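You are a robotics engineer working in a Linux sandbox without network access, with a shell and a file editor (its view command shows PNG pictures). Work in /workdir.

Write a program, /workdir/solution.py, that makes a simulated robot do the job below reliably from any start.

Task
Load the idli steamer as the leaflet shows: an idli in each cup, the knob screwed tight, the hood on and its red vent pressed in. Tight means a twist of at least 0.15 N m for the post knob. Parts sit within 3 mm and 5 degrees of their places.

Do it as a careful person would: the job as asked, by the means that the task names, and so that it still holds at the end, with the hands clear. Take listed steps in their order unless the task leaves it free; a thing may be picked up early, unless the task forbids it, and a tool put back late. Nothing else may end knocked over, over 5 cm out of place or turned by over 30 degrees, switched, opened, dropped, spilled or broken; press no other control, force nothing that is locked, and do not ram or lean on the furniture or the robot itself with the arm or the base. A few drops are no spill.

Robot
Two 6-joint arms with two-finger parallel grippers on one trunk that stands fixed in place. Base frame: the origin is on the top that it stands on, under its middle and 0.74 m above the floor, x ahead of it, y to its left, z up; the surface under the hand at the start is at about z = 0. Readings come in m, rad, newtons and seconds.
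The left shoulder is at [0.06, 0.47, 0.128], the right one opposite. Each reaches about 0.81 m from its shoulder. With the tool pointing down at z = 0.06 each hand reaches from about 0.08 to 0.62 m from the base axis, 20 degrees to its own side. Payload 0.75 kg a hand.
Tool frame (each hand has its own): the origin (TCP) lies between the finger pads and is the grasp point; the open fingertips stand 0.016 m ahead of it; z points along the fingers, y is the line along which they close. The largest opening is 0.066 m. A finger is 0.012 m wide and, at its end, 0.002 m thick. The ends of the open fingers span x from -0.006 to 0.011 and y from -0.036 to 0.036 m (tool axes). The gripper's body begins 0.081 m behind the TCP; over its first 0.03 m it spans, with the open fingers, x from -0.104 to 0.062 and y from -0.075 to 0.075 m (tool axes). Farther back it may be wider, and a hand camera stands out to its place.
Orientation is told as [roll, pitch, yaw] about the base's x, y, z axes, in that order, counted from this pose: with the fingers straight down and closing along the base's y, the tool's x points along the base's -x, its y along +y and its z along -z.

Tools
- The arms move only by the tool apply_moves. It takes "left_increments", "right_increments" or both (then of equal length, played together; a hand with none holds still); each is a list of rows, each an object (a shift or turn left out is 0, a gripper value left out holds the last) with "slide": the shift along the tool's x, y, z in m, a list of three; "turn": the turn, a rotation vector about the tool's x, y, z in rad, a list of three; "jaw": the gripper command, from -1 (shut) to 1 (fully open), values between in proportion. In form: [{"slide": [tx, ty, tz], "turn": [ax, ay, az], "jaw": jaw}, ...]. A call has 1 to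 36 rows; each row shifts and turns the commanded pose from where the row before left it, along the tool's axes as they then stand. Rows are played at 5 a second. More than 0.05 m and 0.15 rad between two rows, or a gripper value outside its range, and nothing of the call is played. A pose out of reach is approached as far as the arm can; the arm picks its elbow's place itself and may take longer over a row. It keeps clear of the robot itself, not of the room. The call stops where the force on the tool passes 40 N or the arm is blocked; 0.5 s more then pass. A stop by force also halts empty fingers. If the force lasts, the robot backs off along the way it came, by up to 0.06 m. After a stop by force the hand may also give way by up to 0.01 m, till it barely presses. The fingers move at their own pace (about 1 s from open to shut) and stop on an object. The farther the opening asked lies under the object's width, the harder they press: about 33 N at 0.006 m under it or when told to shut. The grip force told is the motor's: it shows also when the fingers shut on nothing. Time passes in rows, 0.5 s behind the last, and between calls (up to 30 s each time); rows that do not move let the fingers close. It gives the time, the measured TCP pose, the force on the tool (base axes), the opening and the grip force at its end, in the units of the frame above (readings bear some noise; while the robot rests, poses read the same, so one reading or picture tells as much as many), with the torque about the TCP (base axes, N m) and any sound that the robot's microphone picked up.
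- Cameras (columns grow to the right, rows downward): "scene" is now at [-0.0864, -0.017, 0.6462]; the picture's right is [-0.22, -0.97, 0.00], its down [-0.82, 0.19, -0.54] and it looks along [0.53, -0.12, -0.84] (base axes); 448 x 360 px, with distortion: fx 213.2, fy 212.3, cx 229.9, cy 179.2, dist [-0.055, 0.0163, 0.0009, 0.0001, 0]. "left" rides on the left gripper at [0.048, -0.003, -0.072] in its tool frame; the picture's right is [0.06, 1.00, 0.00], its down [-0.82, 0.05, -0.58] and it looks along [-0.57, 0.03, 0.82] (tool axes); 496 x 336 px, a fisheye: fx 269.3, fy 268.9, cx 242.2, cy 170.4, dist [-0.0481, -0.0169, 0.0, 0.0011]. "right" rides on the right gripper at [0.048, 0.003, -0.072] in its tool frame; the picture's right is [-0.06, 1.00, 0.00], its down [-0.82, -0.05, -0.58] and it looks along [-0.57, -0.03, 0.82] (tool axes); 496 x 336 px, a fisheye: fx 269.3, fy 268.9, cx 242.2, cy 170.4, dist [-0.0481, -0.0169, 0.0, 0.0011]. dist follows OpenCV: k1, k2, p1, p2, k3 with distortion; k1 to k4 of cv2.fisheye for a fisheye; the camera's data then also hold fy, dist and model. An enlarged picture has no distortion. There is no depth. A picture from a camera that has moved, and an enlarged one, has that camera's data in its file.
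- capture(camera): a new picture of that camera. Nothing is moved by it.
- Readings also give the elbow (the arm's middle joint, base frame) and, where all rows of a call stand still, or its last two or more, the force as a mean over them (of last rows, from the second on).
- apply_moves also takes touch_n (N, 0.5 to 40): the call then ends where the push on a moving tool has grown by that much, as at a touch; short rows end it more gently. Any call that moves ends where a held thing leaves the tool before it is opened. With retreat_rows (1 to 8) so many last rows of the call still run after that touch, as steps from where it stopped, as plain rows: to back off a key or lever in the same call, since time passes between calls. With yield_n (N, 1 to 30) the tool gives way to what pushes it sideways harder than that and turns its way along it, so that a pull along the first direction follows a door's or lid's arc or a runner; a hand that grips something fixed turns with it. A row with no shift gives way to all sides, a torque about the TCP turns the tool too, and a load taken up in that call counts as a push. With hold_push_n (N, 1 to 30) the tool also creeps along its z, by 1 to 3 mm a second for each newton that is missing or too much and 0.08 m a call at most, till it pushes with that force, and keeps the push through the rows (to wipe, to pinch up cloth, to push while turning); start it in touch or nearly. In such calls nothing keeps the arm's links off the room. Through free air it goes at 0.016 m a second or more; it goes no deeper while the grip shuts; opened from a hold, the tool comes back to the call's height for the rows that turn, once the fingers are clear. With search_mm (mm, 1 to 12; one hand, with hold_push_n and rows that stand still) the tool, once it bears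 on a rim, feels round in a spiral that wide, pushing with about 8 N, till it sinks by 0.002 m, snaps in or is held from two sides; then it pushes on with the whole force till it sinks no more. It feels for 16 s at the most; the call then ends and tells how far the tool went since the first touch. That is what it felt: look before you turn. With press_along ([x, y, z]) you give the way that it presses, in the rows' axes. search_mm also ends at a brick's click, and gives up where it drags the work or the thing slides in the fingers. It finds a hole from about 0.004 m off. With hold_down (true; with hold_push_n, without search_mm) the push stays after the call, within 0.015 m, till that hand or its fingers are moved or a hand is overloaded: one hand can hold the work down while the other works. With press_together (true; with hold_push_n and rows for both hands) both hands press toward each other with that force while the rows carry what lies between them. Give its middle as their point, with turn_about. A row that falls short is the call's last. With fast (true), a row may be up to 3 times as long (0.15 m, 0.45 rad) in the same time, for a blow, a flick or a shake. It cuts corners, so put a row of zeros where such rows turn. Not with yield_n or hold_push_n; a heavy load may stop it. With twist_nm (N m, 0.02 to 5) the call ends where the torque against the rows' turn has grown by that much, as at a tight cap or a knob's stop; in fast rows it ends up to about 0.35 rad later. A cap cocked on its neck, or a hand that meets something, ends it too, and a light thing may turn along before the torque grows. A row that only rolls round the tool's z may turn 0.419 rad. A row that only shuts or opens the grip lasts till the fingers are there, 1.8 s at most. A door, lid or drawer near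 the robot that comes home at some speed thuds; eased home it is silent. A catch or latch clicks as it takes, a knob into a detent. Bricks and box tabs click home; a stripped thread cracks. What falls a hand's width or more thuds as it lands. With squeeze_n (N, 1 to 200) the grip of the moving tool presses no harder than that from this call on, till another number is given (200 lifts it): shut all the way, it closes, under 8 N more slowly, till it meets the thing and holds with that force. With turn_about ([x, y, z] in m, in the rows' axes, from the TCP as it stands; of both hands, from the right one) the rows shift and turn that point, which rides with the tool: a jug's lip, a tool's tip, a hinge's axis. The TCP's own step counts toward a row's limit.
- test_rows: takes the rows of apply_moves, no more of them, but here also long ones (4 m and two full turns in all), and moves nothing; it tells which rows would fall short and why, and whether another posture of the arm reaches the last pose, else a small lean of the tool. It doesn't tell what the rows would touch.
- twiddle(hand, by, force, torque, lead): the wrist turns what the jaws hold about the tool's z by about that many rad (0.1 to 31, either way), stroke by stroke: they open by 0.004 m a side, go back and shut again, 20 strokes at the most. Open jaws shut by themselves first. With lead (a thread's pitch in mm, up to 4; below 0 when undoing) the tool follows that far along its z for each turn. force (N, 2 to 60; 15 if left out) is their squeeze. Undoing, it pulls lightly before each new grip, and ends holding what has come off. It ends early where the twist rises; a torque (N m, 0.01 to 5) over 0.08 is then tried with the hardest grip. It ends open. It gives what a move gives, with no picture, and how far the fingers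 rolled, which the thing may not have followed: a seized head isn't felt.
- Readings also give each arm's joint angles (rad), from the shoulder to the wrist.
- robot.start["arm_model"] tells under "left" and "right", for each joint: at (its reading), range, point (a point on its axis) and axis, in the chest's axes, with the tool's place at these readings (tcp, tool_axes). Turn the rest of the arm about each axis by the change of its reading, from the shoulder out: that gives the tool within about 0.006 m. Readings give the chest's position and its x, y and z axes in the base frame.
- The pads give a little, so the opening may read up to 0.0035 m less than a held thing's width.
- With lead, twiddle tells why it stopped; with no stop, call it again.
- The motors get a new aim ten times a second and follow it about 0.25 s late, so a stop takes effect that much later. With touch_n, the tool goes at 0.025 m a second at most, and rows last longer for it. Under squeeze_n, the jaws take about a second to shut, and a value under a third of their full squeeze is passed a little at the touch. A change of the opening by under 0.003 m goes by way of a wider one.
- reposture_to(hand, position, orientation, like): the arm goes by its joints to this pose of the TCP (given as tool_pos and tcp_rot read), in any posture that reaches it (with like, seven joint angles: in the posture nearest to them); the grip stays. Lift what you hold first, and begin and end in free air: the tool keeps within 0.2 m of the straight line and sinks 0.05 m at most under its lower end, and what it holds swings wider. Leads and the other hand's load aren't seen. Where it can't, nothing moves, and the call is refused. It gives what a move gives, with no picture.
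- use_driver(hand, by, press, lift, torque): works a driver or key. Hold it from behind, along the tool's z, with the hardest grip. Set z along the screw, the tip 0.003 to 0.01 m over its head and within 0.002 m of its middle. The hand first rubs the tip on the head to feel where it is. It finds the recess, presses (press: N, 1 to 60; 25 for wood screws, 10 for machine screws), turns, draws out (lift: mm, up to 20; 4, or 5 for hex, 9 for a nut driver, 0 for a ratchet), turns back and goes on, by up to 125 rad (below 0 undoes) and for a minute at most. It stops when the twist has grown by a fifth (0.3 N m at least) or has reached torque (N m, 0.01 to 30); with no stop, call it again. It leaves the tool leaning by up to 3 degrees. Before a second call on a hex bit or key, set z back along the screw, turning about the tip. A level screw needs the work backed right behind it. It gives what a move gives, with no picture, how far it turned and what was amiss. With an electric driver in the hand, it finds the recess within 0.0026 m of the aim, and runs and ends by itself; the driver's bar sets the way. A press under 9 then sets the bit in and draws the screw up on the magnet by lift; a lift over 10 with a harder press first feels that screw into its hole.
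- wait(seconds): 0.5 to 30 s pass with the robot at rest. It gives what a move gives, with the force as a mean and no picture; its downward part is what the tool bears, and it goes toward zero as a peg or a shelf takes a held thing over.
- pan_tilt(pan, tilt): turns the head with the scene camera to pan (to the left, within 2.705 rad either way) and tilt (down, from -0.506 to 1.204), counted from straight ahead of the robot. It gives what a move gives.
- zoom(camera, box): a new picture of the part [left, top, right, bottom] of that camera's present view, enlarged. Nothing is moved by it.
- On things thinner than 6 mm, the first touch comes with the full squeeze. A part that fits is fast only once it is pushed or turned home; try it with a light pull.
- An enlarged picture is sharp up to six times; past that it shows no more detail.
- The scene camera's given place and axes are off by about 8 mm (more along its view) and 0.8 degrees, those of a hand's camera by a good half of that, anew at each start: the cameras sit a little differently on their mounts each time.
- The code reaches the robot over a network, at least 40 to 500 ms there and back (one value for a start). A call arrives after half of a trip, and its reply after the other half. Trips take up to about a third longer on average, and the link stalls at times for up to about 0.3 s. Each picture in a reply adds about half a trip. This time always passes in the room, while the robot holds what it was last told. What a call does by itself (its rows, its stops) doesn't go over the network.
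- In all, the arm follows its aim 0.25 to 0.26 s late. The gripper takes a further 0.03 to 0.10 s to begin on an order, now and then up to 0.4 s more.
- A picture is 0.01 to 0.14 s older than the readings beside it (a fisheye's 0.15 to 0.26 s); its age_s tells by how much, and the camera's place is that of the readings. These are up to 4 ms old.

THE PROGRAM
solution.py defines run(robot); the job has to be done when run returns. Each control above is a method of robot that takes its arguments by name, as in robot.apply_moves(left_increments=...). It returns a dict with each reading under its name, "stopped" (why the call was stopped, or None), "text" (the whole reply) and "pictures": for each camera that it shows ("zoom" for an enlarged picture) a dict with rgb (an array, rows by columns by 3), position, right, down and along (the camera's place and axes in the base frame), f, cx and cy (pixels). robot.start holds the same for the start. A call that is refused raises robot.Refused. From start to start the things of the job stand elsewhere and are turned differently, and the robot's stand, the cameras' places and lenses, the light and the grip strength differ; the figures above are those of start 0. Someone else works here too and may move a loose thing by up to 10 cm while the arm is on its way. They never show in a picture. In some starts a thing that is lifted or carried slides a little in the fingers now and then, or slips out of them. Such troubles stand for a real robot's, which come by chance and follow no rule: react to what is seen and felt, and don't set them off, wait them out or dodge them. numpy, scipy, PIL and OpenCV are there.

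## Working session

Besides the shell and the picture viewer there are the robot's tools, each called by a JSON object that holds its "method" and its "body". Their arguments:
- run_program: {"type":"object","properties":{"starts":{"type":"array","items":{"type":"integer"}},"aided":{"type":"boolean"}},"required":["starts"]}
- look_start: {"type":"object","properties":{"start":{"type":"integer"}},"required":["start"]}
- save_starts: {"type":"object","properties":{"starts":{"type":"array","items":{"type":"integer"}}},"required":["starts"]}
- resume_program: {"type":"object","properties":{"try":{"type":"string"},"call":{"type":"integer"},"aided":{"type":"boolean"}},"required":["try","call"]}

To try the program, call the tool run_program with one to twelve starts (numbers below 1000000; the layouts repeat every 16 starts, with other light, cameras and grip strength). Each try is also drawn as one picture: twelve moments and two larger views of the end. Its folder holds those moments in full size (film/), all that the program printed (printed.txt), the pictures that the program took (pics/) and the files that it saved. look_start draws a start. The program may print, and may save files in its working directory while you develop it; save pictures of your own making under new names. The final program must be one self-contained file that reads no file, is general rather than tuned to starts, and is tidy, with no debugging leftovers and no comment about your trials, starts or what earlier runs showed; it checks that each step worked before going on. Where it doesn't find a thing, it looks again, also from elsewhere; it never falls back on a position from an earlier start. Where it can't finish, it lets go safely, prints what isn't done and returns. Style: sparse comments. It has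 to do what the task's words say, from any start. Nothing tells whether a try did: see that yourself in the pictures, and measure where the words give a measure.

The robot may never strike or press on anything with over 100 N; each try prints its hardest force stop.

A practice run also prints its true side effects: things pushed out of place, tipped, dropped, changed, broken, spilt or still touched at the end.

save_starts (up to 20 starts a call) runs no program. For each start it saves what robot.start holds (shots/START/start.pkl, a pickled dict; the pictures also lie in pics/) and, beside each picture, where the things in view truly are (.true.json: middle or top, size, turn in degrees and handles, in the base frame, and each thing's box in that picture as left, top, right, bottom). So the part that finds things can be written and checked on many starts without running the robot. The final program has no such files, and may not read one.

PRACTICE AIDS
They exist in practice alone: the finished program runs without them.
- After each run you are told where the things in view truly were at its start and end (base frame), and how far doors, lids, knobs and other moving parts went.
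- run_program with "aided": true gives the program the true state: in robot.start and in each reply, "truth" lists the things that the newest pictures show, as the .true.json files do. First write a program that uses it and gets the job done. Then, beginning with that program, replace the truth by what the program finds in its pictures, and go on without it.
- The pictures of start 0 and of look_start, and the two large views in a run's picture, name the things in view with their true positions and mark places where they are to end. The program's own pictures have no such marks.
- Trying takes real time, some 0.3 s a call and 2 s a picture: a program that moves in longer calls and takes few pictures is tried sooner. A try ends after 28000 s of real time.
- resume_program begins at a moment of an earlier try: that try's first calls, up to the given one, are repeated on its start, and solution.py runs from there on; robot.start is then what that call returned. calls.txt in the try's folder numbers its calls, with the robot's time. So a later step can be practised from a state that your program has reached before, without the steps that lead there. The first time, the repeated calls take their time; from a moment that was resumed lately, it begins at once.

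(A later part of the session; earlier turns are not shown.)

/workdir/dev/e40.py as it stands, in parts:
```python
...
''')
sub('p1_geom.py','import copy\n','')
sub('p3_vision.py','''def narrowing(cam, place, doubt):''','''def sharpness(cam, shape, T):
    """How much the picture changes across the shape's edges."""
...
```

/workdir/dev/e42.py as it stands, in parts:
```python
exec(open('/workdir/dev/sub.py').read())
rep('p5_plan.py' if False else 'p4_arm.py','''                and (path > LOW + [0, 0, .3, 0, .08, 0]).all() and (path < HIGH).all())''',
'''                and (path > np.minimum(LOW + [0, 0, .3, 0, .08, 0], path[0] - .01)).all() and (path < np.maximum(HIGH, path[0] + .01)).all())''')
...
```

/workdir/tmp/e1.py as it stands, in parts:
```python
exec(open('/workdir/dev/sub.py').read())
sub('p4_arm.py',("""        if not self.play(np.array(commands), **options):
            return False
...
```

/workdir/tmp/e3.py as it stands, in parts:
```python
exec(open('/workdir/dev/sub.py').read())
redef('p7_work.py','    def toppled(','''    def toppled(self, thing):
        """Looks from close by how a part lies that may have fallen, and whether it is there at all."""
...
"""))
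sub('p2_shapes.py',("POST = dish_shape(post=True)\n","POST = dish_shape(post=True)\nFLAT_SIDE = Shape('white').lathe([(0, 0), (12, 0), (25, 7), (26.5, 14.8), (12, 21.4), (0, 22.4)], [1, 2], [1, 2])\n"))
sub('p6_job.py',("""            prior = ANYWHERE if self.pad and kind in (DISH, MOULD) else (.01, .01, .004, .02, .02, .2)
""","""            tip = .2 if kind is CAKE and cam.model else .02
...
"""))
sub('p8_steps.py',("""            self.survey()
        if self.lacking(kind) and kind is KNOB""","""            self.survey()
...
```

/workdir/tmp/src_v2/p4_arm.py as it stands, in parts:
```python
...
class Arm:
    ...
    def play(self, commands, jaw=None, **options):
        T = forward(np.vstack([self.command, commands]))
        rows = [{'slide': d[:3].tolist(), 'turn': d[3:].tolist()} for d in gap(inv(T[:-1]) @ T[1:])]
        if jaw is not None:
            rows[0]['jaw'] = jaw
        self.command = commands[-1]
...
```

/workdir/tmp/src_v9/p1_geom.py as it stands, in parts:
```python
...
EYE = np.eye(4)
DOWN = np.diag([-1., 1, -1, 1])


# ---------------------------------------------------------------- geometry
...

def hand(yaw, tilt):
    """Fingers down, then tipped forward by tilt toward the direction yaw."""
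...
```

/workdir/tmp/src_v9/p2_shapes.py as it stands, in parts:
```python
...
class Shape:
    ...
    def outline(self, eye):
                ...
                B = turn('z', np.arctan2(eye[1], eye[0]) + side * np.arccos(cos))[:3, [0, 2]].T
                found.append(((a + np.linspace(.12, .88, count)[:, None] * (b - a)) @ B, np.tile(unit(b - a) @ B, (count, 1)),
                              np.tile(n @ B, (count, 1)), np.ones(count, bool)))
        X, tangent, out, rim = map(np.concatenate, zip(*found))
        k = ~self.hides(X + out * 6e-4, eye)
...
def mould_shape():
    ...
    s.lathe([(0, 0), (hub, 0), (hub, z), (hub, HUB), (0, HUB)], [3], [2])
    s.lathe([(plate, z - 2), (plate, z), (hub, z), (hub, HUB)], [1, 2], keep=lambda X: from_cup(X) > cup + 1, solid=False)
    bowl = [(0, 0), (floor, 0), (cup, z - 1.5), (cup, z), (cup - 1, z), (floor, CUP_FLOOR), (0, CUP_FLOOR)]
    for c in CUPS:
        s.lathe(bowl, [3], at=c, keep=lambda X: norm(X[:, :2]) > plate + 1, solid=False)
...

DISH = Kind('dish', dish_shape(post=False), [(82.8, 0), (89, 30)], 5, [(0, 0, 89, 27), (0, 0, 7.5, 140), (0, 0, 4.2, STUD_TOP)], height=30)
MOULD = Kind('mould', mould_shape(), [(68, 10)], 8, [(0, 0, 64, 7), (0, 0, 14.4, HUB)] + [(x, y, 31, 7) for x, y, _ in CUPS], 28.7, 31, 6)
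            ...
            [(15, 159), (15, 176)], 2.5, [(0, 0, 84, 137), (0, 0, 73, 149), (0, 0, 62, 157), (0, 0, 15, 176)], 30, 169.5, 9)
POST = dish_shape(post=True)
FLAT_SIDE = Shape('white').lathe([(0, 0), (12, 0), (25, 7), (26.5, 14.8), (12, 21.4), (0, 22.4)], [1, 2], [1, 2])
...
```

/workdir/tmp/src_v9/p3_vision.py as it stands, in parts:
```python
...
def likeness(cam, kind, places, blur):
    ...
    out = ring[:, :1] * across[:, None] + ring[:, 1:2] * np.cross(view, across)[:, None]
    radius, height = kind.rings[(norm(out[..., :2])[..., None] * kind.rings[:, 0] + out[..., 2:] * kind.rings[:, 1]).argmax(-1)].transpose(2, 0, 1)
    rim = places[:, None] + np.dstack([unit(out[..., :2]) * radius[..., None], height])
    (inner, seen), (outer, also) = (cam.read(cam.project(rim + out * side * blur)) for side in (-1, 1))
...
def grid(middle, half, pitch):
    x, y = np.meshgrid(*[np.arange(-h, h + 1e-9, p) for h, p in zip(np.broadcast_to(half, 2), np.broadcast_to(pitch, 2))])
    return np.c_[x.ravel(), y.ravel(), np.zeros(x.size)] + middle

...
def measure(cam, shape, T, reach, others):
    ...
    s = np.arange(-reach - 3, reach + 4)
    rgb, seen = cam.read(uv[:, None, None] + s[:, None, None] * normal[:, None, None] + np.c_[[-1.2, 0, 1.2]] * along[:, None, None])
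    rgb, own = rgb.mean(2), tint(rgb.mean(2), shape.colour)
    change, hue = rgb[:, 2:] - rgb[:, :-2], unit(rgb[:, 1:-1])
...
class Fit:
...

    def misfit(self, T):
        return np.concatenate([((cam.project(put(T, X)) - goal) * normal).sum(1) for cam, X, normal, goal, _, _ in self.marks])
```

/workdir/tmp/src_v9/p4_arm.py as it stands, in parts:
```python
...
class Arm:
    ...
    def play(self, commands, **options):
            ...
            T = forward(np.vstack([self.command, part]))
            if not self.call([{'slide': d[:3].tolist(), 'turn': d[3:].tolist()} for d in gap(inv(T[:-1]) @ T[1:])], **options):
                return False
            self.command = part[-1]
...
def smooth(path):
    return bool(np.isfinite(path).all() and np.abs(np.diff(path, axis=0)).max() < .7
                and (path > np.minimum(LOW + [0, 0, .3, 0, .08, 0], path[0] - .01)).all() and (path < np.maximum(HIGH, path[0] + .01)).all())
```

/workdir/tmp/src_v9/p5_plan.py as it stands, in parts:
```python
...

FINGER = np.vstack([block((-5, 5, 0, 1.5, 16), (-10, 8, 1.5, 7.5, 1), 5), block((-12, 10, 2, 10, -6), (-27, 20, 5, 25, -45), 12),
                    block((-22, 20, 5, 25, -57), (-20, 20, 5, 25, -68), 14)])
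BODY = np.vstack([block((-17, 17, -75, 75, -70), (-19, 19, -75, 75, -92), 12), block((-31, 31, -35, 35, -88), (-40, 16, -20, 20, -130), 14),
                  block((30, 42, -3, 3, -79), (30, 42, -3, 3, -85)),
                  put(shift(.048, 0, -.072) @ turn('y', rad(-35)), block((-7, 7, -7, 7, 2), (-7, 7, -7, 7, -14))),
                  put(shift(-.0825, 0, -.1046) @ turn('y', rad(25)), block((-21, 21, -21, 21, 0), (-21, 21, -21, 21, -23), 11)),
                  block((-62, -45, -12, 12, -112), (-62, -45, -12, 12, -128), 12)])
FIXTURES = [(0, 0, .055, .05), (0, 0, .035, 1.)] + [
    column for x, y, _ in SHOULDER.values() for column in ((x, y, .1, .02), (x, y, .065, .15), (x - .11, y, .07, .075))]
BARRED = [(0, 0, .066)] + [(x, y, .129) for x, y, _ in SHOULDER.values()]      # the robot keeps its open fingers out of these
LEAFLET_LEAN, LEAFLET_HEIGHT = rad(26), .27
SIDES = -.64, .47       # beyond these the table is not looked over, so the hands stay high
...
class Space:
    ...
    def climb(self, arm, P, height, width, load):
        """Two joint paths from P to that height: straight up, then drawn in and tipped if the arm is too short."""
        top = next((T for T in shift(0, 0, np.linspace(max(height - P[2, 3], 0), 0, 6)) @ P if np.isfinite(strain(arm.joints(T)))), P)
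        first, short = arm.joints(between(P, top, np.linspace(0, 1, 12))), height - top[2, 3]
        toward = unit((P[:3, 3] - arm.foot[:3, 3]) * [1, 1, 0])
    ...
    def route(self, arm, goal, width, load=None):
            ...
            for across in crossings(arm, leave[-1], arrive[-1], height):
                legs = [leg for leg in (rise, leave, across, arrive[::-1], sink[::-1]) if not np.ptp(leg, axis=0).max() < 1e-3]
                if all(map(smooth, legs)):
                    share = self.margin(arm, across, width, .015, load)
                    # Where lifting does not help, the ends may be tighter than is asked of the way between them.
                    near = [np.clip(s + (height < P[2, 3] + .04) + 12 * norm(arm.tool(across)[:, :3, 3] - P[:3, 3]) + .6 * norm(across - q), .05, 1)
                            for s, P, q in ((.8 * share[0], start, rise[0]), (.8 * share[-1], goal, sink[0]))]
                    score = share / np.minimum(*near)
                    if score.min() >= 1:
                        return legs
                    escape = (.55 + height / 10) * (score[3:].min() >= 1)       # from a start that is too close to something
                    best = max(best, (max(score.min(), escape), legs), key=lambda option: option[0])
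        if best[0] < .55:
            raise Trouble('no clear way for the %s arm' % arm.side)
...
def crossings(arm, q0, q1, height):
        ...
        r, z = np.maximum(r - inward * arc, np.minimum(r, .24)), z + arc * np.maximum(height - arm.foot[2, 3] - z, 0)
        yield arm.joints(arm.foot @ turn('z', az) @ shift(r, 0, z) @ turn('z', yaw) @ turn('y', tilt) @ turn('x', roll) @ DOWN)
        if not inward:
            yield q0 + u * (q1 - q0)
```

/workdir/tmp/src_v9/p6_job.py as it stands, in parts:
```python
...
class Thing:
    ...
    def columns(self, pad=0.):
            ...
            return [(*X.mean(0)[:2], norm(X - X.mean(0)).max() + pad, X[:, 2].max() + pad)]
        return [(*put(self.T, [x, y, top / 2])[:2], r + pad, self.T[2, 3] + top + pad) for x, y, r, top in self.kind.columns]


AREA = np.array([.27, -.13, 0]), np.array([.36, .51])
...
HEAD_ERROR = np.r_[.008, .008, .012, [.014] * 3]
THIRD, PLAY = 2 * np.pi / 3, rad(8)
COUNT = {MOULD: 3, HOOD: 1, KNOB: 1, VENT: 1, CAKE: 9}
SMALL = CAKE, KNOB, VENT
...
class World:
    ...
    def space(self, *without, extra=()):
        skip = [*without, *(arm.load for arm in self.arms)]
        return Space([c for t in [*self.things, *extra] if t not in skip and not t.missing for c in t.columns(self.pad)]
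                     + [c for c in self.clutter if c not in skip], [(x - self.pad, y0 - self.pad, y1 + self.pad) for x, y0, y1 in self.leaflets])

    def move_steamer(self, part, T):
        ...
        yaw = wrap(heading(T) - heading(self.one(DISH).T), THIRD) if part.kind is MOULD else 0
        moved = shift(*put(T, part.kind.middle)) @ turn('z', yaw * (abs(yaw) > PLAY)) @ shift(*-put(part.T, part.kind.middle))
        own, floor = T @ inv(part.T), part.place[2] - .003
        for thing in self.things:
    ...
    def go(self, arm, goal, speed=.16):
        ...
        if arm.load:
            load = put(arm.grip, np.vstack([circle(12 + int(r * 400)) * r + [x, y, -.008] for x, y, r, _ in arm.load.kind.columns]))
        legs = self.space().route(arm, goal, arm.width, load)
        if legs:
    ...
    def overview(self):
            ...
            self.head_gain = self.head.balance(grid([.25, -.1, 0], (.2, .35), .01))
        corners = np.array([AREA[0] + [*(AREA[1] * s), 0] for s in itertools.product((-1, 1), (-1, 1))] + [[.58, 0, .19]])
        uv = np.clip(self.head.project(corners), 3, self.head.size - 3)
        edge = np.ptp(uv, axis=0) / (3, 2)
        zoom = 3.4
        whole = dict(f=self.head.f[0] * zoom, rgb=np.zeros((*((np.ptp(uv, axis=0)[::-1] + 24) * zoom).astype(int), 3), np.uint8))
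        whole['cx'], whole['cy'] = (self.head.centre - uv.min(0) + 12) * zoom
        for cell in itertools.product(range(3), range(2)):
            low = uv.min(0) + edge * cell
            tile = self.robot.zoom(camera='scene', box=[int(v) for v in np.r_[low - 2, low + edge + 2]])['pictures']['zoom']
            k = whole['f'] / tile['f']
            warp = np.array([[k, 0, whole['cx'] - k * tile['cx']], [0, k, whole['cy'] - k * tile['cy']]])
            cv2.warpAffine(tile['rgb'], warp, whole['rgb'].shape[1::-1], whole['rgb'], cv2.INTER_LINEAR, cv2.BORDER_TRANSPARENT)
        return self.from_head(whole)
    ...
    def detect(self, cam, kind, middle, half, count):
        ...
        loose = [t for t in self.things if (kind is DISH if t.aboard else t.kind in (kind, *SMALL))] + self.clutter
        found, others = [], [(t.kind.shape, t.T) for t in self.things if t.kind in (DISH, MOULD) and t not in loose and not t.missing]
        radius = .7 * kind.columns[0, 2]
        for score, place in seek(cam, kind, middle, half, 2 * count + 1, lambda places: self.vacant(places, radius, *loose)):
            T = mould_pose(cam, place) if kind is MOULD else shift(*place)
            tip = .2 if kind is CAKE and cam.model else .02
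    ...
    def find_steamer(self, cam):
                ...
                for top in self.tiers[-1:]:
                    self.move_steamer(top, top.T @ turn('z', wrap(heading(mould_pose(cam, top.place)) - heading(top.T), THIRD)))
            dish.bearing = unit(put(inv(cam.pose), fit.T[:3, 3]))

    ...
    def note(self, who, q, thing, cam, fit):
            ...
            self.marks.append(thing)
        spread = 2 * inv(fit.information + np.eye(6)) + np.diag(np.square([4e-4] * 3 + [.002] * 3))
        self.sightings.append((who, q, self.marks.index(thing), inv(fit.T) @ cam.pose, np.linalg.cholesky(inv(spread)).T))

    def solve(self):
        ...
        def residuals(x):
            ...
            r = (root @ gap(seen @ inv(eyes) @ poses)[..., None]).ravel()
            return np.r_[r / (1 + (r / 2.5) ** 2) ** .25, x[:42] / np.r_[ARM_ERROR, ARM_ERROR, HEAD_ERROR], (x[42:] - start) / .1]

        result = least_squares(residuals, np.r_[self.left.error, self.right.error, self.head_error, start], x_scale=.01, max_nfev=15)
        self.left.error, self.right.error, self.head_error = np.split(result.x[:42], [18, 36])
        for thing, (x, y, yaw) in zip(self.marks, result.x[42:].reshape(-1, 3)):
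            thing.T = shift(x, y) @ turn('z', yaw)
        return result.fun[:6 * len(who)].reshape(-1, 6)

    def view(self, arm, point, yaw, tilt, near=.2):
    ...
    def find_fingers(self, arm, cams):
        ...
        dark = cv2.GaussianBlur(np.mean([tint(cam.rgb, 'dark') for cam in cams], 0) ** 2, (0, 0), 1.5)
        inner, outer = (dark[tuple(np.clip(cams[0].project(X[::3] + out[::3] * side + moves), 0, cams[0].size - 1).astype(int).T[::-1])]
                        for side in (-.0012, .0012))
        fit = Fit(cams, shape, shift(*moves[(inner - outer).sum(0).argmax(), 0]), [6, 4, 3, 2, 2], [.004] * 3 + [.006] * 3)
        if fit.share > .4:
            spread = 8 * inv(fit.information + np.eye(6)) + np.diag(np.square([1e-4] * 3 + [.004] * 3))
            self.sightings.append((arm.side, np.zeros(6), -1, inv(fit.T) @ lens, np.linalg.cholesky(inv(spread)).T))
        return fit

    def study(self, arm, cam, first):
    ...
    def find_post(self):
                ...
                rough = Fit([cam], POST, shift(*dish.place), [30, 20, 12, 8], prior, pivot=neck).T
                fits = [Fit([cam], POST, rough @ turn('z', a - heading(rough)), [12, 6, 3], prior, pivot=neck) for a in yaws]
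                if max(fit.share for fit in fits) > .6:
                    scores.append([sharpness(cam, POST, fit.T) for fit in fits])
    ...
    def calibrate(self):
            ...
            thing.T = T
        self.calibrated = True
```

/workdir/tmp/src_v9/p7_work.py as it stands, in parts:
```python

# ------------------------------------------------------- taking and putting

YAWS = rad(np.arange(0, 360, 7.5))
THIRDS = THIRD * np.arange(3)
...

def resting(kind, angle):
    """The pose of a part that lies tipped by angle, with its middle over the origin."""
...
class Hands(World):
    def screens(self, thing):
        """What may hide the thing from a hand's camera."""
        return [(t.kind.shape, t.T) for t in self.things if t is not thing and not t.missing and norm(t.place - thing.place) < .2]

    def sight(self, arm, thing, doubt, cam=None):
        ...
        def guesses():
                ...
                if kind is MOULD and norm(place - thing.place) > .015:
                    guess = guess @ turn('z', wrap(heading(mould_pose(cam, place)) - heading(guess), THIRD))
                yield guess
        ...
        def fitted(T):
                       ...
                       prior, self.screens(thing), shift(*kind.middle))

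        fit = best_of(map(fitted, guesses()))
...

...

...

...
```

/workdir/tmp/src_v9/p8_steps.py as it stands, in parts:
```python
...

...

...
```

```bash
cd /workdir && ls runs/042_start242 | head -20; python3 - <<'E'
import glob,re,pickle,collections
import numpy as np
rows=[]
for d in sorted(glob.glob('runs/0[1-4]*_start*')):
    try: L=open(d+'/dbg.txt').read()
    except: continue
    a=[float(x) for x in re.findall(r'top askew \[([-\d.]+)\]',L)]
    tr=[eval(x) for x in re.findall(r'true \[.*?\] (\[\(.*\)\])\n',L)]
    t=[m[0] for x in tr for m in x]
    if a and (max(map(abs,a))>2.2 or t and max(map(abs,t))>2): print(d[5:],'seen',[x for x in a if abs(x)>1.5],'true',[[m[0] for m in x] for x in tr if max(abs(m[0]) for m in x)>2][:6])
    if a: rows.append(d)
print(len(rows))
E
grep -E " roll " runs/042_start242/dbg.txt | tail -22 | cut -c1-100
```

```text
calls.txt
dbg.txt
film
film.png
fits
pics
printed.txt
rec.pkl
snap
solution.py
tape.pkl
015_start100 seen [-2.7, -2.6, 4.1] true [[0.0, -3.0, 0.0]]
015_start101 seen [-3.1, -3.1, -1.9, -1.9, -1.8, -5.1, -5.0] true []
015_start102 seen [-2.4, -2.4, -2.7, -2.7, -2.8] true []
015_start105 seen [-3.2, -3.1, -2.6, -2.5, -2.6, -2.0] true []
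015_start107 seen [-2.5] true []
018_start108 seen [1.9, 1.7] true [[-4.0], [-4.0], [-4.0, -3.0], [-4.0, -3.0], [-4.0, -3.0, -3.0], [-5.0, -4.0, -4.0]]
018_start109 seen [2.3, 2.3, 1.9, 1.9, 1.6, 2.9] true []
018_start110 seen [-3.7] true []
018_start111 seen [-2.5] true []
018_start113 seen [3.0, 3.0, 2.5] true [[-3.0], [-3.0]]
018_start114 seen [-4.6, -4.4, -2.0, -1.7, -1.6, -2.8] true []
018_start115 seen [4.4] true [[0.0, 0.0, 4.0], [0.0, 0.0, 4.0]]
020_start121 seen [-3.0] true []
020_start122 seen [-3.3] true []
020_start123 seen [-3.0] true []
022_start116 seen [1.8, 1.8, 4.1, 4.0] true []
022_start135 seen [-1.7, -1.7, -3.9] true []
028_start200 seen [-2.7] true []
028_start202 seen [-3.1] true []
028_start203 seen [-5.8, -5.6, -5.6] true [[-5.0], [-4.0], [-4.0], [-4.0, 0.0], [-4.0, 0.0]]
028_start205 seen [-4.7] true []
028_start207 seen [-5.1] true []
032_start1006 seen [3.8] true []
032_start1048 seen [-3.2] true []
034_start1030 seen [-2.5, -2.5, -2.5, -2.5, -2.5] true []
034_start209 seen [-1.8, -1.7, -1.7, -4.3] true []
034_start211 seen [-2.3] true []
034_start214 seen [-2.8] true []
034_start215 seen [-7.9] true []
034_start219 seen [-2.0, -1.8, -2.1, -2.0, -2.0, -4.6] true []
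034_start220 seen [-2.4, -2.3, -2.7, -2.8, 4.7] true []
034_start221 seen [-2.3] true []
035_start222 seen [4.7, -2.7] true [[5.0]]
035_start224 seen [3.0] true []
035_start225 seen [-3.1, -1.7, -1.7, -1.8] true [[1.0, -3.0]]
035_start227 seen [4.2, 4.2] true [[5.0], [5.0], [5.0, 0.0], [5.0, 0.0], [5.0, 0.0], [5.0, 0.0]]
039_start227 seen [] true [[5.0, 0.0], [5.0, 0.0]]
040_start237 seen [-3.0] true []
040_start239 seen [-2.5, -2.5, -2.6, -2.6, -2.2, -4.5] true []
042_start240 seen [-3.0] true []
042_start242 seen [-5.7, -5.8, -7.4] true []
042_start243 seen [-3.0] true []
042_start246 seen [-2.4] true []
82
 926.1   roll q6 2.68 Mz 0.11 F [ 2.   3.5 13.4] w 27.9 tcp [ 315.4 -129.2  169.2] []
 932.0   roll q6 -2.70 Mz 0.03 F [ 3.3  3.5 -0.7] w 53.5 tcp [ 314.7 -128.3  168.3] []
 939.0   roll q6 -2.48 Mz -0.08 F [-0.1  1.2  0.5] w 27.0 tcp [ 311.7 -129.4  168.1] []
 942.2   roll q6 -2.70 Mz 0.00 F [0.6 0.3 0.1] w 54.0 tcp [ 311.5 -129.7  167.7] []
 947.6   roll q6 -2.70 Mz 0.09 F [ 3.   3.2 10. ] w 27.8 tcp [ 313.8 -129.4  167.7] []
 948.3   roll q6 -2.66 Mz 0.10 F [2.3 4.  9.9] w 27.8 tcp [ 313.5 -129.3  167.3] []
 949.1   roll q6 -2.64 Mz 0.09 F [ 1.   2.  10.9] w 27.7 tcp [ 313.3 -129.5  166.9] []
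 949.8   roll q6 -2.61 Mz 0.11 F [1.1 2.2 8.5] w 27.6 tcp [ 313.  -129.4  166.8] []
 950.6   roll q6 -2.57 Mz 0.09 F [0.6 2.3 8. ] w 27.3 tcp [ 313.  -129.3  166.6] []
 951.3   roll q6 -2.54 Mz 0.05 F [0.2 1.5 8.6] w 27.2 tcp [ 312.6 -129.4  166.2] []
 952.1   roll q6 -2.51 Mz 0.08 F [ 2.1  2.9 12.6] w 27.1 tcp [ 312.5 -129.2  166.1] []
 952.9   roll q6 -2.49 Mz 0.09 F [0.4 1.2 6.1] w 27.1 tcp [ 312.3 -129.5  166.1] []
 953.6   roll q6 -2.46 Mz 0.13 F [0.9 2.6 6.6] w 26.7 tcp [ 312.4 -129.7  165.3] []
 954.4   roll q6 -2.44 Mz 0.18 F [1.  0.6 6.2] w 26.6 tcp [ 312.4 -129.7  165.3] []
 955.1   roll q6 -2.41 Mz 0.19 F [1.9 4.4 6.7] w 26.6 tcp [ 312.4 -129.7  165.3] []
 955.9   roll q6 -2.38 Mz 0.22 F [ 2.6  4.1 10.3] w 26.6 tcp [ 312.  -129.4  165.2] []
 956.6   roll q6 -2.35 Mz 0.28 F [1.6 2.7 9.4] w 26.6 tcp [ 312.  -129.4  165.2] []
 957.4   roll q6 -2.33 Mz 0.26 F [1.6 2.3 6.5] w 26.6 tcp [ 311.9 -129.4  165.2] []
 958.1   roll q6 -2.30 Mz 0.25 F [1.9 1.8 8.8] w 26.6 tcp [ 311.7 -129.2  165.2] []
 958.9   roll q6 -2.27 Mz 0.31 F [1.3 0.7 6.3] w 26.6 tcp [ 311.8 -129.3  165.1] []
 959.6   roll q6 -2.24 Mz 0.32 F [0.1 0.4 6.3] w 26.6 tcp [ 311.7 -129.4  165.2] []
 960.4   roll q6 -2.21 Mz 0.30 F [1.6 2.3 7.2] w 26.6 tcp [ 311.5 -129.2  165.2] []
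```

```bash
cd /workdir && cat dev/sub.py && cat > dev/e60.py <<'E'
exec(open('/workdir/dev/sub.py').read())
sub('p2_shapes.py',
("""                found.append(((a + np.linspace(.12, .88, count)[:, None] * (b - a)) @ B, np.tile(unit(b - a) @ B, (count, 1)),
                              np.tile(n @ B, (count, 1)), np.ones(count, bool)))
""","""                flank = a + np.linspace(.12, .88, count)[:, None] * (b - a)
                found.append((*np.broadcast_arrays(flank @ B, unit(b - a) @ B, n @ B), np.ones(count, bool)))
"""),
("""    s.lathe([(plate, z - 2), (plate, z), (hub, z), (hub, HUB)], [1, 2], keep=lambda X: from_cup(X) > cup + 1, solid=False)
""","""    s.lathe([(plate, z - 2), (plate, z), (hub, z), (hub, HUB)], [1, 2],
            keep=lambda X: from_cup(X) > cup + 1, solid=False)
"""))
s=open('/workdir/src/p2_shapes.py').read()
s=s[:s.index("DISH = Kind(")]+'''DISH = Kind('dish', dish_shape(post=False), rings=[(82.8, 0), (89, 30)], blur=5,
            columns=[(0, 0, 89, 27), (0, 0, 7.5, 140), (0, 0, 4.2, STUD_TOP)], height=30)
MOULD = Kind('mould', mould_shape(), rings=[(68, 10)], blur=8,
             columns=[(0, 0, 64, 7), (0, 0, 14.4, HUB)] + [(x, y, 31, 7) for x, y, _ in CUPS],
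             width=28.7, height=31, depth=6)
CAKE = Kind('idli', Shape('white').lathe(
            [(0, 0), (12, 0), (25.9, 8.6), (26.5, 14.8), (25.2, 16.9), (12, 21.4), (0, 22.4)], [2, 3, 4], [2]),
            rings=[(25.9, 8.6), (14, 21.5), (25.2, 16.9), (26.5, 14.8)], blur=2.5,
            columns=[(0, 0, 26.5, 15), (0, 0, 18, 22)], width=53, height=14.3, depth=12)
KNOB = Kind('knob', Shape('green', glossy=True).lathe(
            [(0, 12), (4.5, 12), (4.5, 0), (14, 0), (14, 19.5), (11.5, 22), (0, 22)], [2, 3, 4, 5], [3, 4]),
            rings=[(14, 0), (14, 19.5), (11.5, 22)], blur=2.5, columns=[(0, 0, 14, 22)], width=28, height=12, depth=10)
VENT = Kind('vent', Shape('red', glossy=True).lathe(
            [(0, 0), (4.75, 0), (5.75, 1.5), (5.75, 9.7), (12.95, 9.7), (12.95, 21.7), (10.95, 23.7), (0, 23.7)],
            [1, 4, 5, 6], [2, 4, 5]),
            rings=[(13, 9.7), (13, 21.7), (11, 23.7)], blur=2.5,
            columns=[(0, 0, 13, 24)], width=26, height=17, depth=12)
HOOD = Kind('hood', Shape('green', glossy=True).lathe(
            [(6, 158.3), (14.95, 158.3), (14.95, 176), (7.3, 176), (6, 174.7)], [1, 2, 3, 4], [1]),
            rings=[(15, 159), (15, 176)], blur=2.5,
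            columns=[(0, 0, 84, 137), (0, 0, 73, 149), (0, 0, 62, 157), (0, 0, 15, 176)],
            width=30, height=169.5, depth=9)
'''+s[s.index("POST = dish_shape"):]
open('/workdir/src/p2_shapes.py','w').write(s)
sub('p3_vision.py',
("""    radius, height = kind.rings[(norm(out[..., :2])[..., None] * kind.rings[:, 0] + out[..., 2:] * kind.rings[:, 1]).argmax(-1)].transpose(2, 0, 1)
""","""    reach = norm(out[..., :2])[..., None] * kind.rings[:, 0] + out[..., 2:] * kind.rings[:, 1]
    radius, height = kind.rings[reach.argmax(-1)].transpose(2, 0, 1)
"""),
("""    x, y = np.meshgrid(*[np.arange(-h, h + 1e-9, p) for h, p in zip(np.broadcast_to(half, 2), np.broadcast_to(pitch, 2))])
""","""    x, y = np.meshgrid(*[np.arange(-h, h + 1e-9, p) for h, p, _ in np.broadcast(half, pitch, 'x y'.split())])
""".replace("for h, p, _ in np.broadcast(half, pitch, 'x y'.split())","for h, p in np.broadcast(np.broadcast_to(half, 2), pitch)")),
("""    rgb, seen = cam.read(uv[:, None, None] + s[:, None, None] * normal[:, None, None] + np.c_[[-1.2, 0, 1.2]] * along[:, None, None])
""","""    profile = uv[:, None, None] + s[:, None, None] * normal[:, None, None]
    rgb, seen = cam.read(profile + np.c_[[-1.2, 0, 1.2]] * along[:, None, None])
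"""),
("""        return np.concatenate([((cam.project(put(T, X)) - goal) * normal).sum(1) for cam, X, normal, goal, _, _ in self.marks])
""","""        return np.concatenate([((cam.project(put(T, X)) - goal) * normal).sum(1)
                               for cam, X, normal, goal, _, _ in self.marks])
"""))
sub('p4_arm.py',
("""            if not self.call([{'slide': d[:3].tolist(), 'turn': d[3:].tolist()} for d in gap(inv(T[:-1]) @ T[1:])], **options):
""","""            rows = [{'slide': d[:3].tolist(), 'turn': d[3:].tolist()} for d in gap(inv(T[:-1]) @ T[1:])]
            if not self.call(rows, **options):
"""),
("""                and (path > np.minimum(LOW + [0, 0, .3, 0, .08, 0], path[0] - .01)).all() and (path < np.maximum(HIGH, path[0] + .01)).all())
""","""                and (path > np.minimum(LOW + [0, 0, .3, 0, .08, 0], path[0] - .01)).all()
                and (path < np.maximum(HIGH, path[0] + .01)).all())
"""))
s=open('/workdir/src/p5_plan.py').read()
s=s[:s.index("FINGER = np.vstack")]+'''FINGER = np.vstack([block((-5, 5, 0, 1.5, 16), (-10, 8, 1.5, 7.5, 1), 5),
                    block((-12, 10, 2, 10, -6), (-27, 20, 5, 25, -45), 12),
                    block((-22, 20, 5, 25, -57), (-20, 20, 5, 25, -68), 14)])
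BODY = np.vstack([block((-17, 17, -75, 75, -70), (-19, 19, -75, 75, -92), 12),
                  block((-31, 31, -35, 35, -88), (-40, 16, -20, 20, -130), 14),
                  block((30, 42, -3, 3, -79), (30, 42, -3, 3, -85)),
                  put(shift(.048, 0, -.072) @ turn('y', rad(-35)), block((-7, 7, -7, 7, 2), (-7, 7, -7, 7, -14))),
                  put(shift(-.0825, 0, -.1046) @ turn('y', rad(25)),
                      block((-21, 21, -21, 21, 0), (-21, 21, -21, 21, -23), 11)),
                  block((-62, -45, -12, 12, -112), (-62, -45, -12, 12, -128), 12)])
'''+s[s.index("FIXTURES = "):]
open('/workdir/src/p5_plan.py','w').write(s)
sub('p5_plan.py',
("""FIXTURES = [(0, 0, .055, .05), (0, 0, .035, 1.)] + [
    column for x, y, _ in SHOULDER.values() for column in ((x, y, .1, .02), (x, y, .065, .15), (x - .11, y, .07, .075))]
BARRED = [(0, 0, .066)] + [(x, y, .129) for x, y, _ in SHOULDER.values()]      # the robot keeps its open fingers out of these
""","""FIXTURES = [(0, 0, .055, .05), (0, 0, .035, 1.)] + [
    column for x, y, _ in SHOULDER.values() for column in ((x, y, .1, .02), (x, y, .065, .15), (x - .11, y, .07, .075))]
BARRED = [(0, 0, .066)] + [(x, y, .129) for x, y, _ in SHOULDER.values()]      # the robot keeps its fingers out
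"""),
("""        top = next((T for T in shift(0, 0, np.linspace(max(height - P[2, 3], 0), 0, 6)) @ P if np.isfinite(strain(arm.joints(T)))), P)
""","""        above = shift(0, 0, np.linspace(max(height - P[2, 3], 0), 0, 6)) @ P
        top = next((T for T in above if np.isfinite(strain(arm.joints(T)))), P)
"""),
("""                legs = [leg for leg in (rise, leave, across, arrive[::-1], sink[::-1]) if not np.ptp(leg, axis=0).max() < 1e-3]
                if all(map(smooth, legs)):
                    share = self.margin(arm, across, width, .015, load)
                    # Where lifting does not help, the ends may be tighter than is asked of the way between them.
                    near = [np.clip(s + (height < P[2, 3] + .04) + 12 * norm(arm.tool(across)[:, :3, 3] - P[:3, 3]) + .6 * norm(across - q), .05, 1)
                            for s, P, q in ((.8 * share[0], start, rise[0]), (.8 * share[-1], goal, sink[0]))]
                    score = share / np.minimum(*near)
                    if score.min() >= 1:
                        return legs
                    escape = (.55 + height / 10) * (score[3:].min() >= 1)       # from a start that is too close to something
""","""                legs = [leg for leg in (rise, leave, across, arrive[::-1], sink[::-1])
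                        if not np.ptp(leg, axis=0).max() < 1e-3]
                if all(map(smooth, legs)):
                    share, way = self.margin(arm, across, width, .015, load), arm.tool(across)[:, :3, 3]
                    # Where lifting does not help, the ends may be tighter than is asked of the way between them.
                    near = [s + (height < P[2, 3] + .04) + 12 * norm(way - P[:3, 3]) + .6 * norm(across - q)
                            for s, P, q in ((.8 * share[0], start, rise[0]), (.8 * share[-1], goal, sink[0]))]
                    score = share / np.clip(np.minimum(*near), .05, 1)
                    if score.min() >= 1:
                        return legs
                    escape = (.55 + height / 10) * (score[3:].min() >= 1)       # from too close to something
"""),
("""        yield arm.joints(arm.foot @ turn('z', az) @ shift(r, 0, z) @ turn('z', yaw) @ turn('y', tilt) @ turn('x', roll) @ DOWN)
""","""        places = arm.foot @ turn('z', az) @ shift(r, 0, z)
        yield arm.joints(places @ turn('z', yaw) @ turn('y', tilt) @ turn('x', roll) @ DOWN)
"""))
sub('p6_job.py',
("""        return [(*put(self.T, [x, y, top / 2])[:2], r + pad, self.T[2, 3] + top + pad) for x, y, r, top in self.kind.columns]
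""","""        return [(*put(self.T, [x, y, top / 2])[:2], r + pad, self.T[2, 3] + top + pad)
                for x, y, r, top in self.kind.columns]
"""),
("""        return Space([c for t in [*self.things, *extra] if t not in skip and not t.missing for c in t.columns(self.pad)]
                     + [c for c in self.clutter if c not in skip], [(x - self.pad, y0 - self.pad, y1 + self.pad) for x, y0, y1 in self.leaflets])
""","""        columns = [c for t in [*self.things, *extra] if t not in skip and not t.missing for c in t.columns(self.pad)]
        leaflets = [(x - self.pad, y0 - self.pad, y1 + self.pad) for x, y0, y1 in self.leaflets]
        return Space(columns + [c for c in self.clutter if c not in skip], leaflets)
"""),
("""        moved = shift(*put(T, part.kind.middle)) @ turn('z', yaw * (abs(yaw) > PLAY)) @ shift(*-put(part.T, part.kind.middle))
""","""        was, now = put(part.T, part.kind.middle), put(T, part.kind.middle)
        moved = shift(*now) @ turn('z', yaw * (abs(yaw) > PLAY)) @ shift(*-was)
"""),
("""            load = put(arm.grip, np.vstack([circle(12 + int(r * 400)) * r + [x, y, -.008] for x, y, r, _ in arm.load.kind.columns]))
""","""            rims = [circle(12 + int(r * 400)) * r + [x, y, -.008] for x, y, r, _ in arm.load.kind.columns]
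            load = put(arm.grip, np.vstack(rims))
"""),
("""        corners = np.array([AREA[0] + [*(AREA[1] * s), 0] for s in itertools.product((-1, 1), (-1, 1))] + [[.58, 0, .19]])
        uv = np.clip(self.head.project(corners), 3, self.head.size - 3)
        edge = np.ptp(uv, axis=0) / (3, 2)
        zoom = 3.4
        whole = dict(f=self.head.f[0] * zoom, rgb=np.zeros((*((np.ptp(uv, axis=0)[::-1] + 24) * zoom).astype(int), 3), np.uint8))
""","""        corners = np.vstack([grid(*AREA, 2 * AREA[1]), [.58, 0, .19]])
        uv = np.clip(self.head.project(corners), 3, self.head.size - 3)
        edge, zoom = np.ptp(uv, axis=0) / (3, 2), 3.4
        size = ((np.ptp(uv, axis=0) + 24) * zoom).astype(int).tolist()
        whole = dict(f=self.head.f[0] * zoom, rgb=np.zeros((*size[::-1], 3), np.uint8))
"""),
("""            tile = self.robot.zoom(camera='scene', box=[int(v) for v in np.r_[low - 2, low + edge + 2]])['pictures']['zoom']
""","""            box = [int(v) for v in np.r_[low - 2, low + edge + 2]]
            tile = self.robot.zoom(camera='scene', box=box)['pictures']['zoom']
"""),
("""warp, whole['rgb'].shape[1::-1], whole""","""warp, tuple(size), whole"""),
("""        found, others = [], [(t.kind.shape, t.T) for t in self.things if t.kind in (DISH, MOULD) and t not in loose and not t.missing]
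        radius = .7 * kind.columns[0, 2]
        for score, place in seek(cam, kind, middle, half, 2 * count + 1, lambda places: self.vacant(places, radius, *loose)):
""","""        others = [(t.kind.shape, t.T) for t in self.things if t.kind in (DISH, MOULD) and not (t in loose or t.missing)]
        found, radius = [], .7 * kind.columns[0, 2]
        for score, place in seek(cam, kind, middle, half, 2 * count + 1, lambda X: self.vacant(X, radius, *loose)):
"""),
("""                    self.move_steamer(top, top.T @ turn('z', wrap(heading(mould_pose(cam, top.place)) - heading(top.T), THIRD)))
""","""                    self.move_steamer(top, squared(top.T, mould_pose(cam, top.place)))
"""),
("""\"\"\"Hands each pose found to the thing known there, else to a missing or a new one, else to one whose place is empty.\"\"\"""",
 """\"\"\"Hands each pose to the thing known there, else to a missing or new one, else to one whose place is empty.\"\"\""""),
("""        spread = 2 * inv(fit.information + np.eye(6)) + np.diag(np.square([4e-4] * 3 + [.002] * 3))
        self.sightings.append((who, q, self.marks.index(thing), inv(fit.T) @ cam.pose, np.linalg.cholesky(inv(spread)).T))
""","""        self.sightings.append((who, q, self.marks.index(thing), inv(fit.T) @ cam.pose, fit.weights(2, 4e-4, .002)))
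"""),
("""            spread = 8 * inv(fit.information + np.eye(6)) + np.diag(np.square([1e-4] * 3 + [.004] * 3))
            self.sightings.append((arm.side, np.zeros(6), -1, inv(fit.T) @ lens, np.linalg.cholesky(inv(spread)).T))
        return fit
""","""            self.sightings.append((arm.side, np.zeros(6), -1, inv(fit.T) @ lens, fit.weights(8, 1e-4, .004)))
"""),
("""            return np.r_[r / (1 + (r / 2.5) ** 2) ** .25, x[:42] / np.r_[ARM_ERROR, ARM_ERROR, HEAD_ERROR], (x[42:] - start) / .1]

        result = least_squares(residuals, np.r_[self.left.error, self.right.error, self.head_error, start], x_scale=.01, max_nfev=15)
""","""            errors = x[:42] / np.r_[ARM_ERROR, ARM_ERROR, HEAD_ERROR]
            return np.r_[r / (1 + (r / 2.5) ** 2) ** .25, errors, (x[42:] - start) / .1]

        guess = np.r_[self.left.error, self.right.error, self.head_error, start]
        result = least_squares(residuals, guess, x_scale=.01, max_nfev=15)
"""),
("""        return result.fun[:6 * len(who)].reshape(-1, 6)
""",""),
("""        inner, outer = (dark[tuple(np.clip(cams[0].project(X[::3] + out[::3] * side + moves), 0, cams[0].size - 1).astype(int).T[::-1])]
                        for side in (-.0012, .0012))
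        fit = Fit(cams, shape, shift(*moves[(inner - outer).sum(0).argmax(), 0]), [6, 4, 3, 2, 2], [.004] * 3 + [.006] * 3)
""","""        sides = (cams[0].project(X[::3] + out[::3] * side + moves) for side in (-.0012, .0012))
        inner, outer = (dark[tuple(np.clip(uv, 0, cams[0].size - 1).astype(int).T[::-1])] for uv in sides)
        guess = shift(*moves[(inner - outer).sum(0).argmax(), 0])
        fit = Fit(cams, shape, guess, [6, 4, 3, 2, 2], [.004] * 3 + [.006] * 3)
"""),
("""                fits = [Fit([cam], POST, rough @ turn('z', a - heading(rough)), [12, 6, 3], prior, pivot=neck) for a in yaws]
""","""                turned = rough @ turn('z', yaws - heading(rough))
                fits = [Fit([cam], POST, T, [12, 6, 3], prior, pivot=neck) for T in turned]
"""),
("""THIRD, PLAY = 2 * np.pi / 3, rad(8)
""","""PLAY = rad(8)       # of a mould on the post
"""),
("""        self.calibrated = True""","""        self.calibrated = True
"""))
sub('p7_work.py',("\n\n# ------------------------------------------------------- taking","\n# ------------------------------------------------------- taking"))
sub('p1_geom.py',
("""DOWN = np.diag([-1., 1, -1, 1])
""","""DOWN = np.diag([-1., 1, -1, 1])
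THIRD = 2 * np.pi / 3
"""),
("""def hand(yaw, tilt):""","""def squared(T, like):
    \"\"\"T turned the shortest way till its three sides lie as those of like do.\"\"\"
    return T @ turn('z', wrap(heading(like) - heading(T), THIRD))


def hand(yaw, tilt):"""))
sub('p3_vision.py',
("""    def misfit(self, T):""","""    def weights(self, doubt, place, angle):
        \"\"\"Scales an error of the pose by how well it is known, with a floor for its place and angle.\"\"\"
        spread = doubt * inv(self.information + np.eye(6)) + np.diag(np.square([place] * 3 + [angle] * 3))
        return np.linalg.cholesky(inv(spread)).T

    def misfit(self, T):"""))
sub('p7_work.py',
("""def resting(kind, angle):""","""def cheapest(kind, tilts, cost):
    return grasps(kind, tilts)[np.unravel_index(cost.argmin(), cost.shape)]


def resting(kind, angle):"""),
("""        return [(t.kind.shape, t.T) for t in self.things if t is not thing and not t.missing and norm(t.place - thing.place) < .2]
""","""        near = [t for t in self.things if t is not thing and not t.missing and norm(t.place - thing.place) < .2]
        return [(t.kind.shape, t.T) for t in near]
"""),
("""guess = guess @ turn('z', wrap(heading(mould_pose(cam, place)) - heading(guess), THIRD))""","""guess = squared(guess, mould_pose(cam, place))"""),
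("""            return Fit([cam], POST if kind is DISH else kind.shape, T, narrowing(cam, put(T, kind.middle), min(doubt, .006)),
                       prior, self.screens(thing), shift(*kind.middle))
""","""            shape, reaches = POST if kind is DISH else kind.shape, narrowing(cam, put(T, kind.middle), min(doubt, .006))
            return Fit([cam], shape, T, reaches, prior, self.screens(thing), shift(*kind.middle))
"""),
("""        ray, sunk = put(fit.T, kind.middle) - cam.pose[:3, 3], -.002 - put(fit.T, kind.hull)[:, 2].min()
        return shift(*ray * max(sunk, 0) / min(ray[2], -.02)) @ fit.T if fit.good else None     # nothing lies under the table
""","""        # Nothing lies under the table.
        ray, sunk = put(fit.T, kind.middle) - cam.pose[:3, 3], -.002 - put(fit.T, kind.hull)[:, 2].min()
        return shift(*ray * max(sunk, 0) / min(ray[2], -.02)) @ fit.T if fit.good else None
"""),
("""            grasp = grasps(kind, tilts)[np.unravel_index(cost.argmin(), cost.shape)]
""","""            grasp = cheapest(kind, tilts, cost)
"""),
("""                fit = best_of(itertools.chain([fit], (fitted(pads @ slip @ inv(pads) @ thing.T, .006) for slip in slips)))
""","""                others = (fitted(pads @ slip @ inv(pads) @ thing.T, .006) for slip in slips)
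                fit = best_of(itertools.chain([fit], others))
"""),
("""        for hood in self.all(HOOD, aboard=False) if thing.kind in SMALL else ():        # it may be what hems the thing in
            if self.pick_cost(self.right, thing, anyhow).min() > 12 > self.pick_cost(self.right, thing, anyhow, [hood]).min():
""","""        for hood in self.all(HOOD, aboard=False) if thing.kind in SMALL else ():        # it may hem the thing in
            hemmed, freed = (self.pick_cost(self.right, thing, anyhow, without).min() for without in ([], [hood]))
            if hemmed > 12 > freed:
"""),
("""        if not any(self.view(arm, thing.place + [0, 0, .012], *way, .14) for way in ((0, 0), (50, 20), (-50, 20), (0, 35))):
""","""        ways = (0, 0), (50, 20), (-50, 20), (0, 35)
        if not any(self.view(arm, thing.place + [0, 0, .012], *way, .14) for way in ways):
"""),
("""        rests = [EYE] + [resting(kind, np.pi)] * (kind is not CAKE) + [turn('z', yaw) @ resting(kind, tip) for yaw in YAWS[::4] for tip in tips]
        fits = [self.lying(cam, thing, kind.shape, T, play) for _, place in seek(cam, kind, thing.place * [1, 1, 0], .03) for T in shift(*place) @ rests]
""","""        rests = [EYE] + [resting(kind, np.pi)] * (kind is not CAKE)
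        rests += [turn('z', yaw) @ resting(kind, tip) for yaw in YAWS[::4] for tip in tips]
        fits = [self.lying(cam, thing, kind.shape, T, play)
                for _, place in seek(cam, kind, thing.place * [1, 1, 0], .03) for T in shift(*place) @ rests]
"""),
("""        return Fit([cam], shape, T, narrowing(cam, T[:3, 3], .006), (.008, .008, .003, play, play, .3), self.screens(thing),
                   inv(T) @ shift(*put(T, thing.kind.middle)))
""","""        return Fit([cam], shape, T, narrowing(cam, T[:3, 3], .006), (.008, .008, .003, play, play, .3),
                   self.screens(thing), inv(T) @ shift(*put(T, thing.kind.middle)))
"""),
("""        arm, tilts = self.right, np.array([50, 55])
        cost = self.pick_cost(arm, Thing(CAKE, shift(*idli.place[:2], .003)), tilts)
""","""        arm, tilts, level = self.right, np.array([50, 55]), shift(*idli.place[:2], .003)
        cost = self.pick_cost(arm, Thing(CAKE, level), tilts)
"""),
("""            self.go(arm, back(shift(*idli.place[:2], .003) @ grasps(CAKE, tilts)[np.unravel_index(cost.argmin(), cost.shape)], .06))
""","""            self.go(arm, back(level @ cheapest(CAKE, tilts, cost), .06))
"""),
("""\"\"\"Brings a toppled part upright by quarter turns, with a new grasp for each; an idli tips over the rest of the way itself.\"\"\"""",
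 """\"\"\"Brings a toppled part upright by quarter turns; an idli tips over the rest of the way itself.\"\"\""""))
sub('p8_steps.py',
("""            if self.lacking(kind) and any(self.view(self.right, point, *way, .26) for way in ((0, -10), (40, 5), (-40, 5), (0, 30))):
                cam = self.right.picture()
                self.mask(cam)
                self.match(kind, cam, [fit for fit in self.detect(cam, kind, point, .16, min(COUNT[kind], 5)) if fit.good])
""","""            if self.lacking(kind) and any(self.view(self.right, point, *way, .26) for way in ways):
                cam = self.right.picture()
                self.mask(cam)
                fits = self.detect(cam, kind, point, .16, min(COUNT[kind], 5))
                self.match(kind, cam, [fit for fit in fits if fit.good])
"""),
("""        for point in lost + [p""","""        ways = (0, -10), (40, 5), (-40, 5), (0, 30)
        for point in lost + [p"""),
("""    def lacking(self, kind):""","""    def on_top(self):
        \"\"\"The idlis that lie on the top mould.\"\"\"
        return [t for t in self.all(CAKE, aboard=True) if t.place[2] > self.tiers[-1].place[2] - .003]

    def lacking(self, kind):"""),
("""        taken = np.array([mould.place] + [t.place for t in self.all(CAKE, aboard=True) if t.place[2] > mould.place[2] - .003])
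""","""        taken = np.array([t.place[:2] for t in [mould, *self.on_top()]])
"""),
("""        for _, place in seek(cam, CAKE, mould.place + [0, 0, .007], .07, 2, lambda X: norm((X[:, None] - taken)[..., :2]).min(1) > .03):
""","""        for _, place in seek(cam, CAKE, mould.place + [0, 0, .007], .07, 2,
                             lambda X: norm(X[:, None, :2] - taken).min(1) > .03):
"""),
("""            gone, extra = gone + self.all(KNOB) + self.all(HOOD), extra + [Thing(HOOD, up(LEDGE * MM, self.one(DISH).T))]
""","""            gone = gone + self.all(KNOB) + self.all(HOOD)
            extra = extra + [Thing(HOOD, up(LEDGE * MM, self.one(DISH).T))]
"""),
("""        G = stud @ grasps(KNOB, tilts)[np.unravel_index(cost.argmin(), cost.shape)]
""","""        G = stud @ cheapest(KNOB, tilts, cost)
"""),
("""        if norm(mould.place - SHOULDER['right']) > .735 or not (self.pick_cost(arm, mould, tilts) + later).min() < later.min() + 3:
""","""        far = norm(mould.place - SHOULDER['right']) > .735
        if far or not (self.pick_cost(arm, mould, tilts) + later).min() < later.min() + 3:
"""),
("""        costs = [(self.pick_cost(arm, t, tilts) + later).min() - min(self.pick_cost(arm, t, tilts[::2], extra=self.full_stack()).min(), 8)
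                 for t in loose]
""","""        costs = [(self.pick_cost(arm, t, tilts) + later).min()
                 - min(self.pick_cost(arm, t, tilts[::2], extra=self.full_stack()).min(), 8) for t in loose]
"""),
("""            return up(max(.002, mould.place[2] + CUP_RIM * MM + .002 - tips), shift(*off * unit((T[:3, 3] - mould.place) * [1, 1, 0])) @ T)

        index, off = min(itertools.product(order, (.006, .003, 0)),
                         key=lambda way: self.room(arm, cup(*way), .035).min() - 400 * way[1] + 40 * order.index(way[0]))
""","""            outward = unit((T[:3, 3] - mould.place) * [1, 1, 0])
            return up(max(.002, mould.place[2] + CUP_RIM * MM + .002 - tips), shift(*off * outward) @ T)

        def trouble(way):
            return self.room(arm, cup(*way), .035).min() - 400 * way[1] + 40 * order.index(way[0])

        index, off = min(itertools.product(order, (.006, .003, 0)), key=trouble)
""".replace('trouble','price')),
("""        goal = shift(*put(T, KNOB.middle)) @ turn('z', heading(arm.tool() @ DOWN)) @ DOWN @ shift(-.001, 0, -KNOB.depth - .001)
""","""        pads = shift(*put(T, KNOB.middle)) @ hand(heading(arm.tool() @ DOWN), 0)
        goal = pads @ shift(-.001, 0, -KNOB.depth - .001)
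"""),
("""\"\"\"Frees the hand: the load is left on the steamer if it is there, else set down on the table, upright if that can be done.\"\"\"""",
 """\"\"\"Leaves the load on the steamer if it is there, else sets it on the table, upright if that can be done.\"\"\""""),
("""        return steps + [s for s, kind in ((self.screw_knob, KNOB), (self.put_hood, HOOD), (self.press_vent, VENT)) if not self.seated(kind)]
""","""        last = {KNOB: self.screw_knob, HOOD: self.put_hood, VENT: self.press_vent}
        return steps + [action for kind, action in last.items() if not self.seated(kind)]
"""))
E
python3 dev/e60.py && ./build.sh final && python3 dev/wrap.py | cut -c1-150
cat > dev/replay.py <<'E'
import sys,pickle,runpy,numpy as np,os
sys.path.insert(0,'/workdir/dev'); from k31 import tape
g=runpy.run_path(sys.argv[2] if len(sys.argv)>2 else '/workdir/solution.py'); it=tape(sys.argv[1])
def flat(x):
    if isinstance(x,dict): return [v for k in sorted(x) for v in flat(x[k])]
    if isinstance(x,(list,tuple)): return [v for y in x for v in flat(y)]
    return [float(x)] if not isinstance(x,str) else [hash(x)%997]
class Stop(BaseException): pass
class R:
    start=next(it); n=0; worst=0
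    class Refused(Exception): pass
    def __getattr__(s,name):
        def f(**k):
            n,k0,r=next(it); R.n+=1; a,b=flat(k),flat(k0)
            d=np.abs(np.subtract(a,b)).max() if n==name and len(a)==len(b) else 9
            R.worst=max(R.worst,d)
            if d>1e-4: print('differs at call',R.n,name,n,d,'t',r.get('time_s')); raise Stop
            return r
        return f
try: g['run'](R()); print(sys.argv[1],'same',R.n,'calls, worst',R.worst,'left',sum(1 for _ in it))
except Stop: pass
E
(OMP_NUM_THREADS=1 timeout 550 python3 dev/replay.py 042_start244 | cut -c1-120 &  OMP_NUM_THREADS=1 timeout 550 python3 dev/replay.py 042_start242 | cut -c1-120; wait)
```

```text
def sub(p,*pairs):
    p='/workdir/src/'+p; s=open(p).read()
    for a,b in pairs:
        assert s.count(a)==1,(p,a,s.count(a))
        s=s.replace(a,b)
    open(p,'w').write(s)
def redef(p,head,text):
    """Replaces the def that starts with head (up to the next def/class of the same or less depth)."""
    import re
    p='/workdir/src/'+p; s=open(p).read(); assert s.count(head)==1,(head,s.count(head))
    i=s.index(head); ind=len(head)-len(head.lstrip(' ')); m=re.search(r'\n\n+(?= {0,%d}\S)'%ind,re.sub(r'(?s)""".*?"""',lambda m:'x'*len(m.group(0)),s[i:]))
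    j=i+m.start() if m else len(s.rstrip('\n'))
    open(p,'w').write(s[:i]+text.strip('\n')+s[j:])
def rep(p,a,b): return _sub0(p,(a,b))
_sub0=sub
 1975 12638 99769 solution.py
screw knob: the knob is not to be seen on the post
screw knob: the knob is not to be seen on the post
042_start242 same 725 calls, worst 0 left 0
fill cup: the idli is not where it was
fill cup: the right arm was stopped: stopped in row 5 (right hand): the held thing left the tool; the commanded pose is 
put aside: the idli is not in the fingers
fill cup: the idli is not where it was
042_start244 same 638 calls, worst 0 left 0
```

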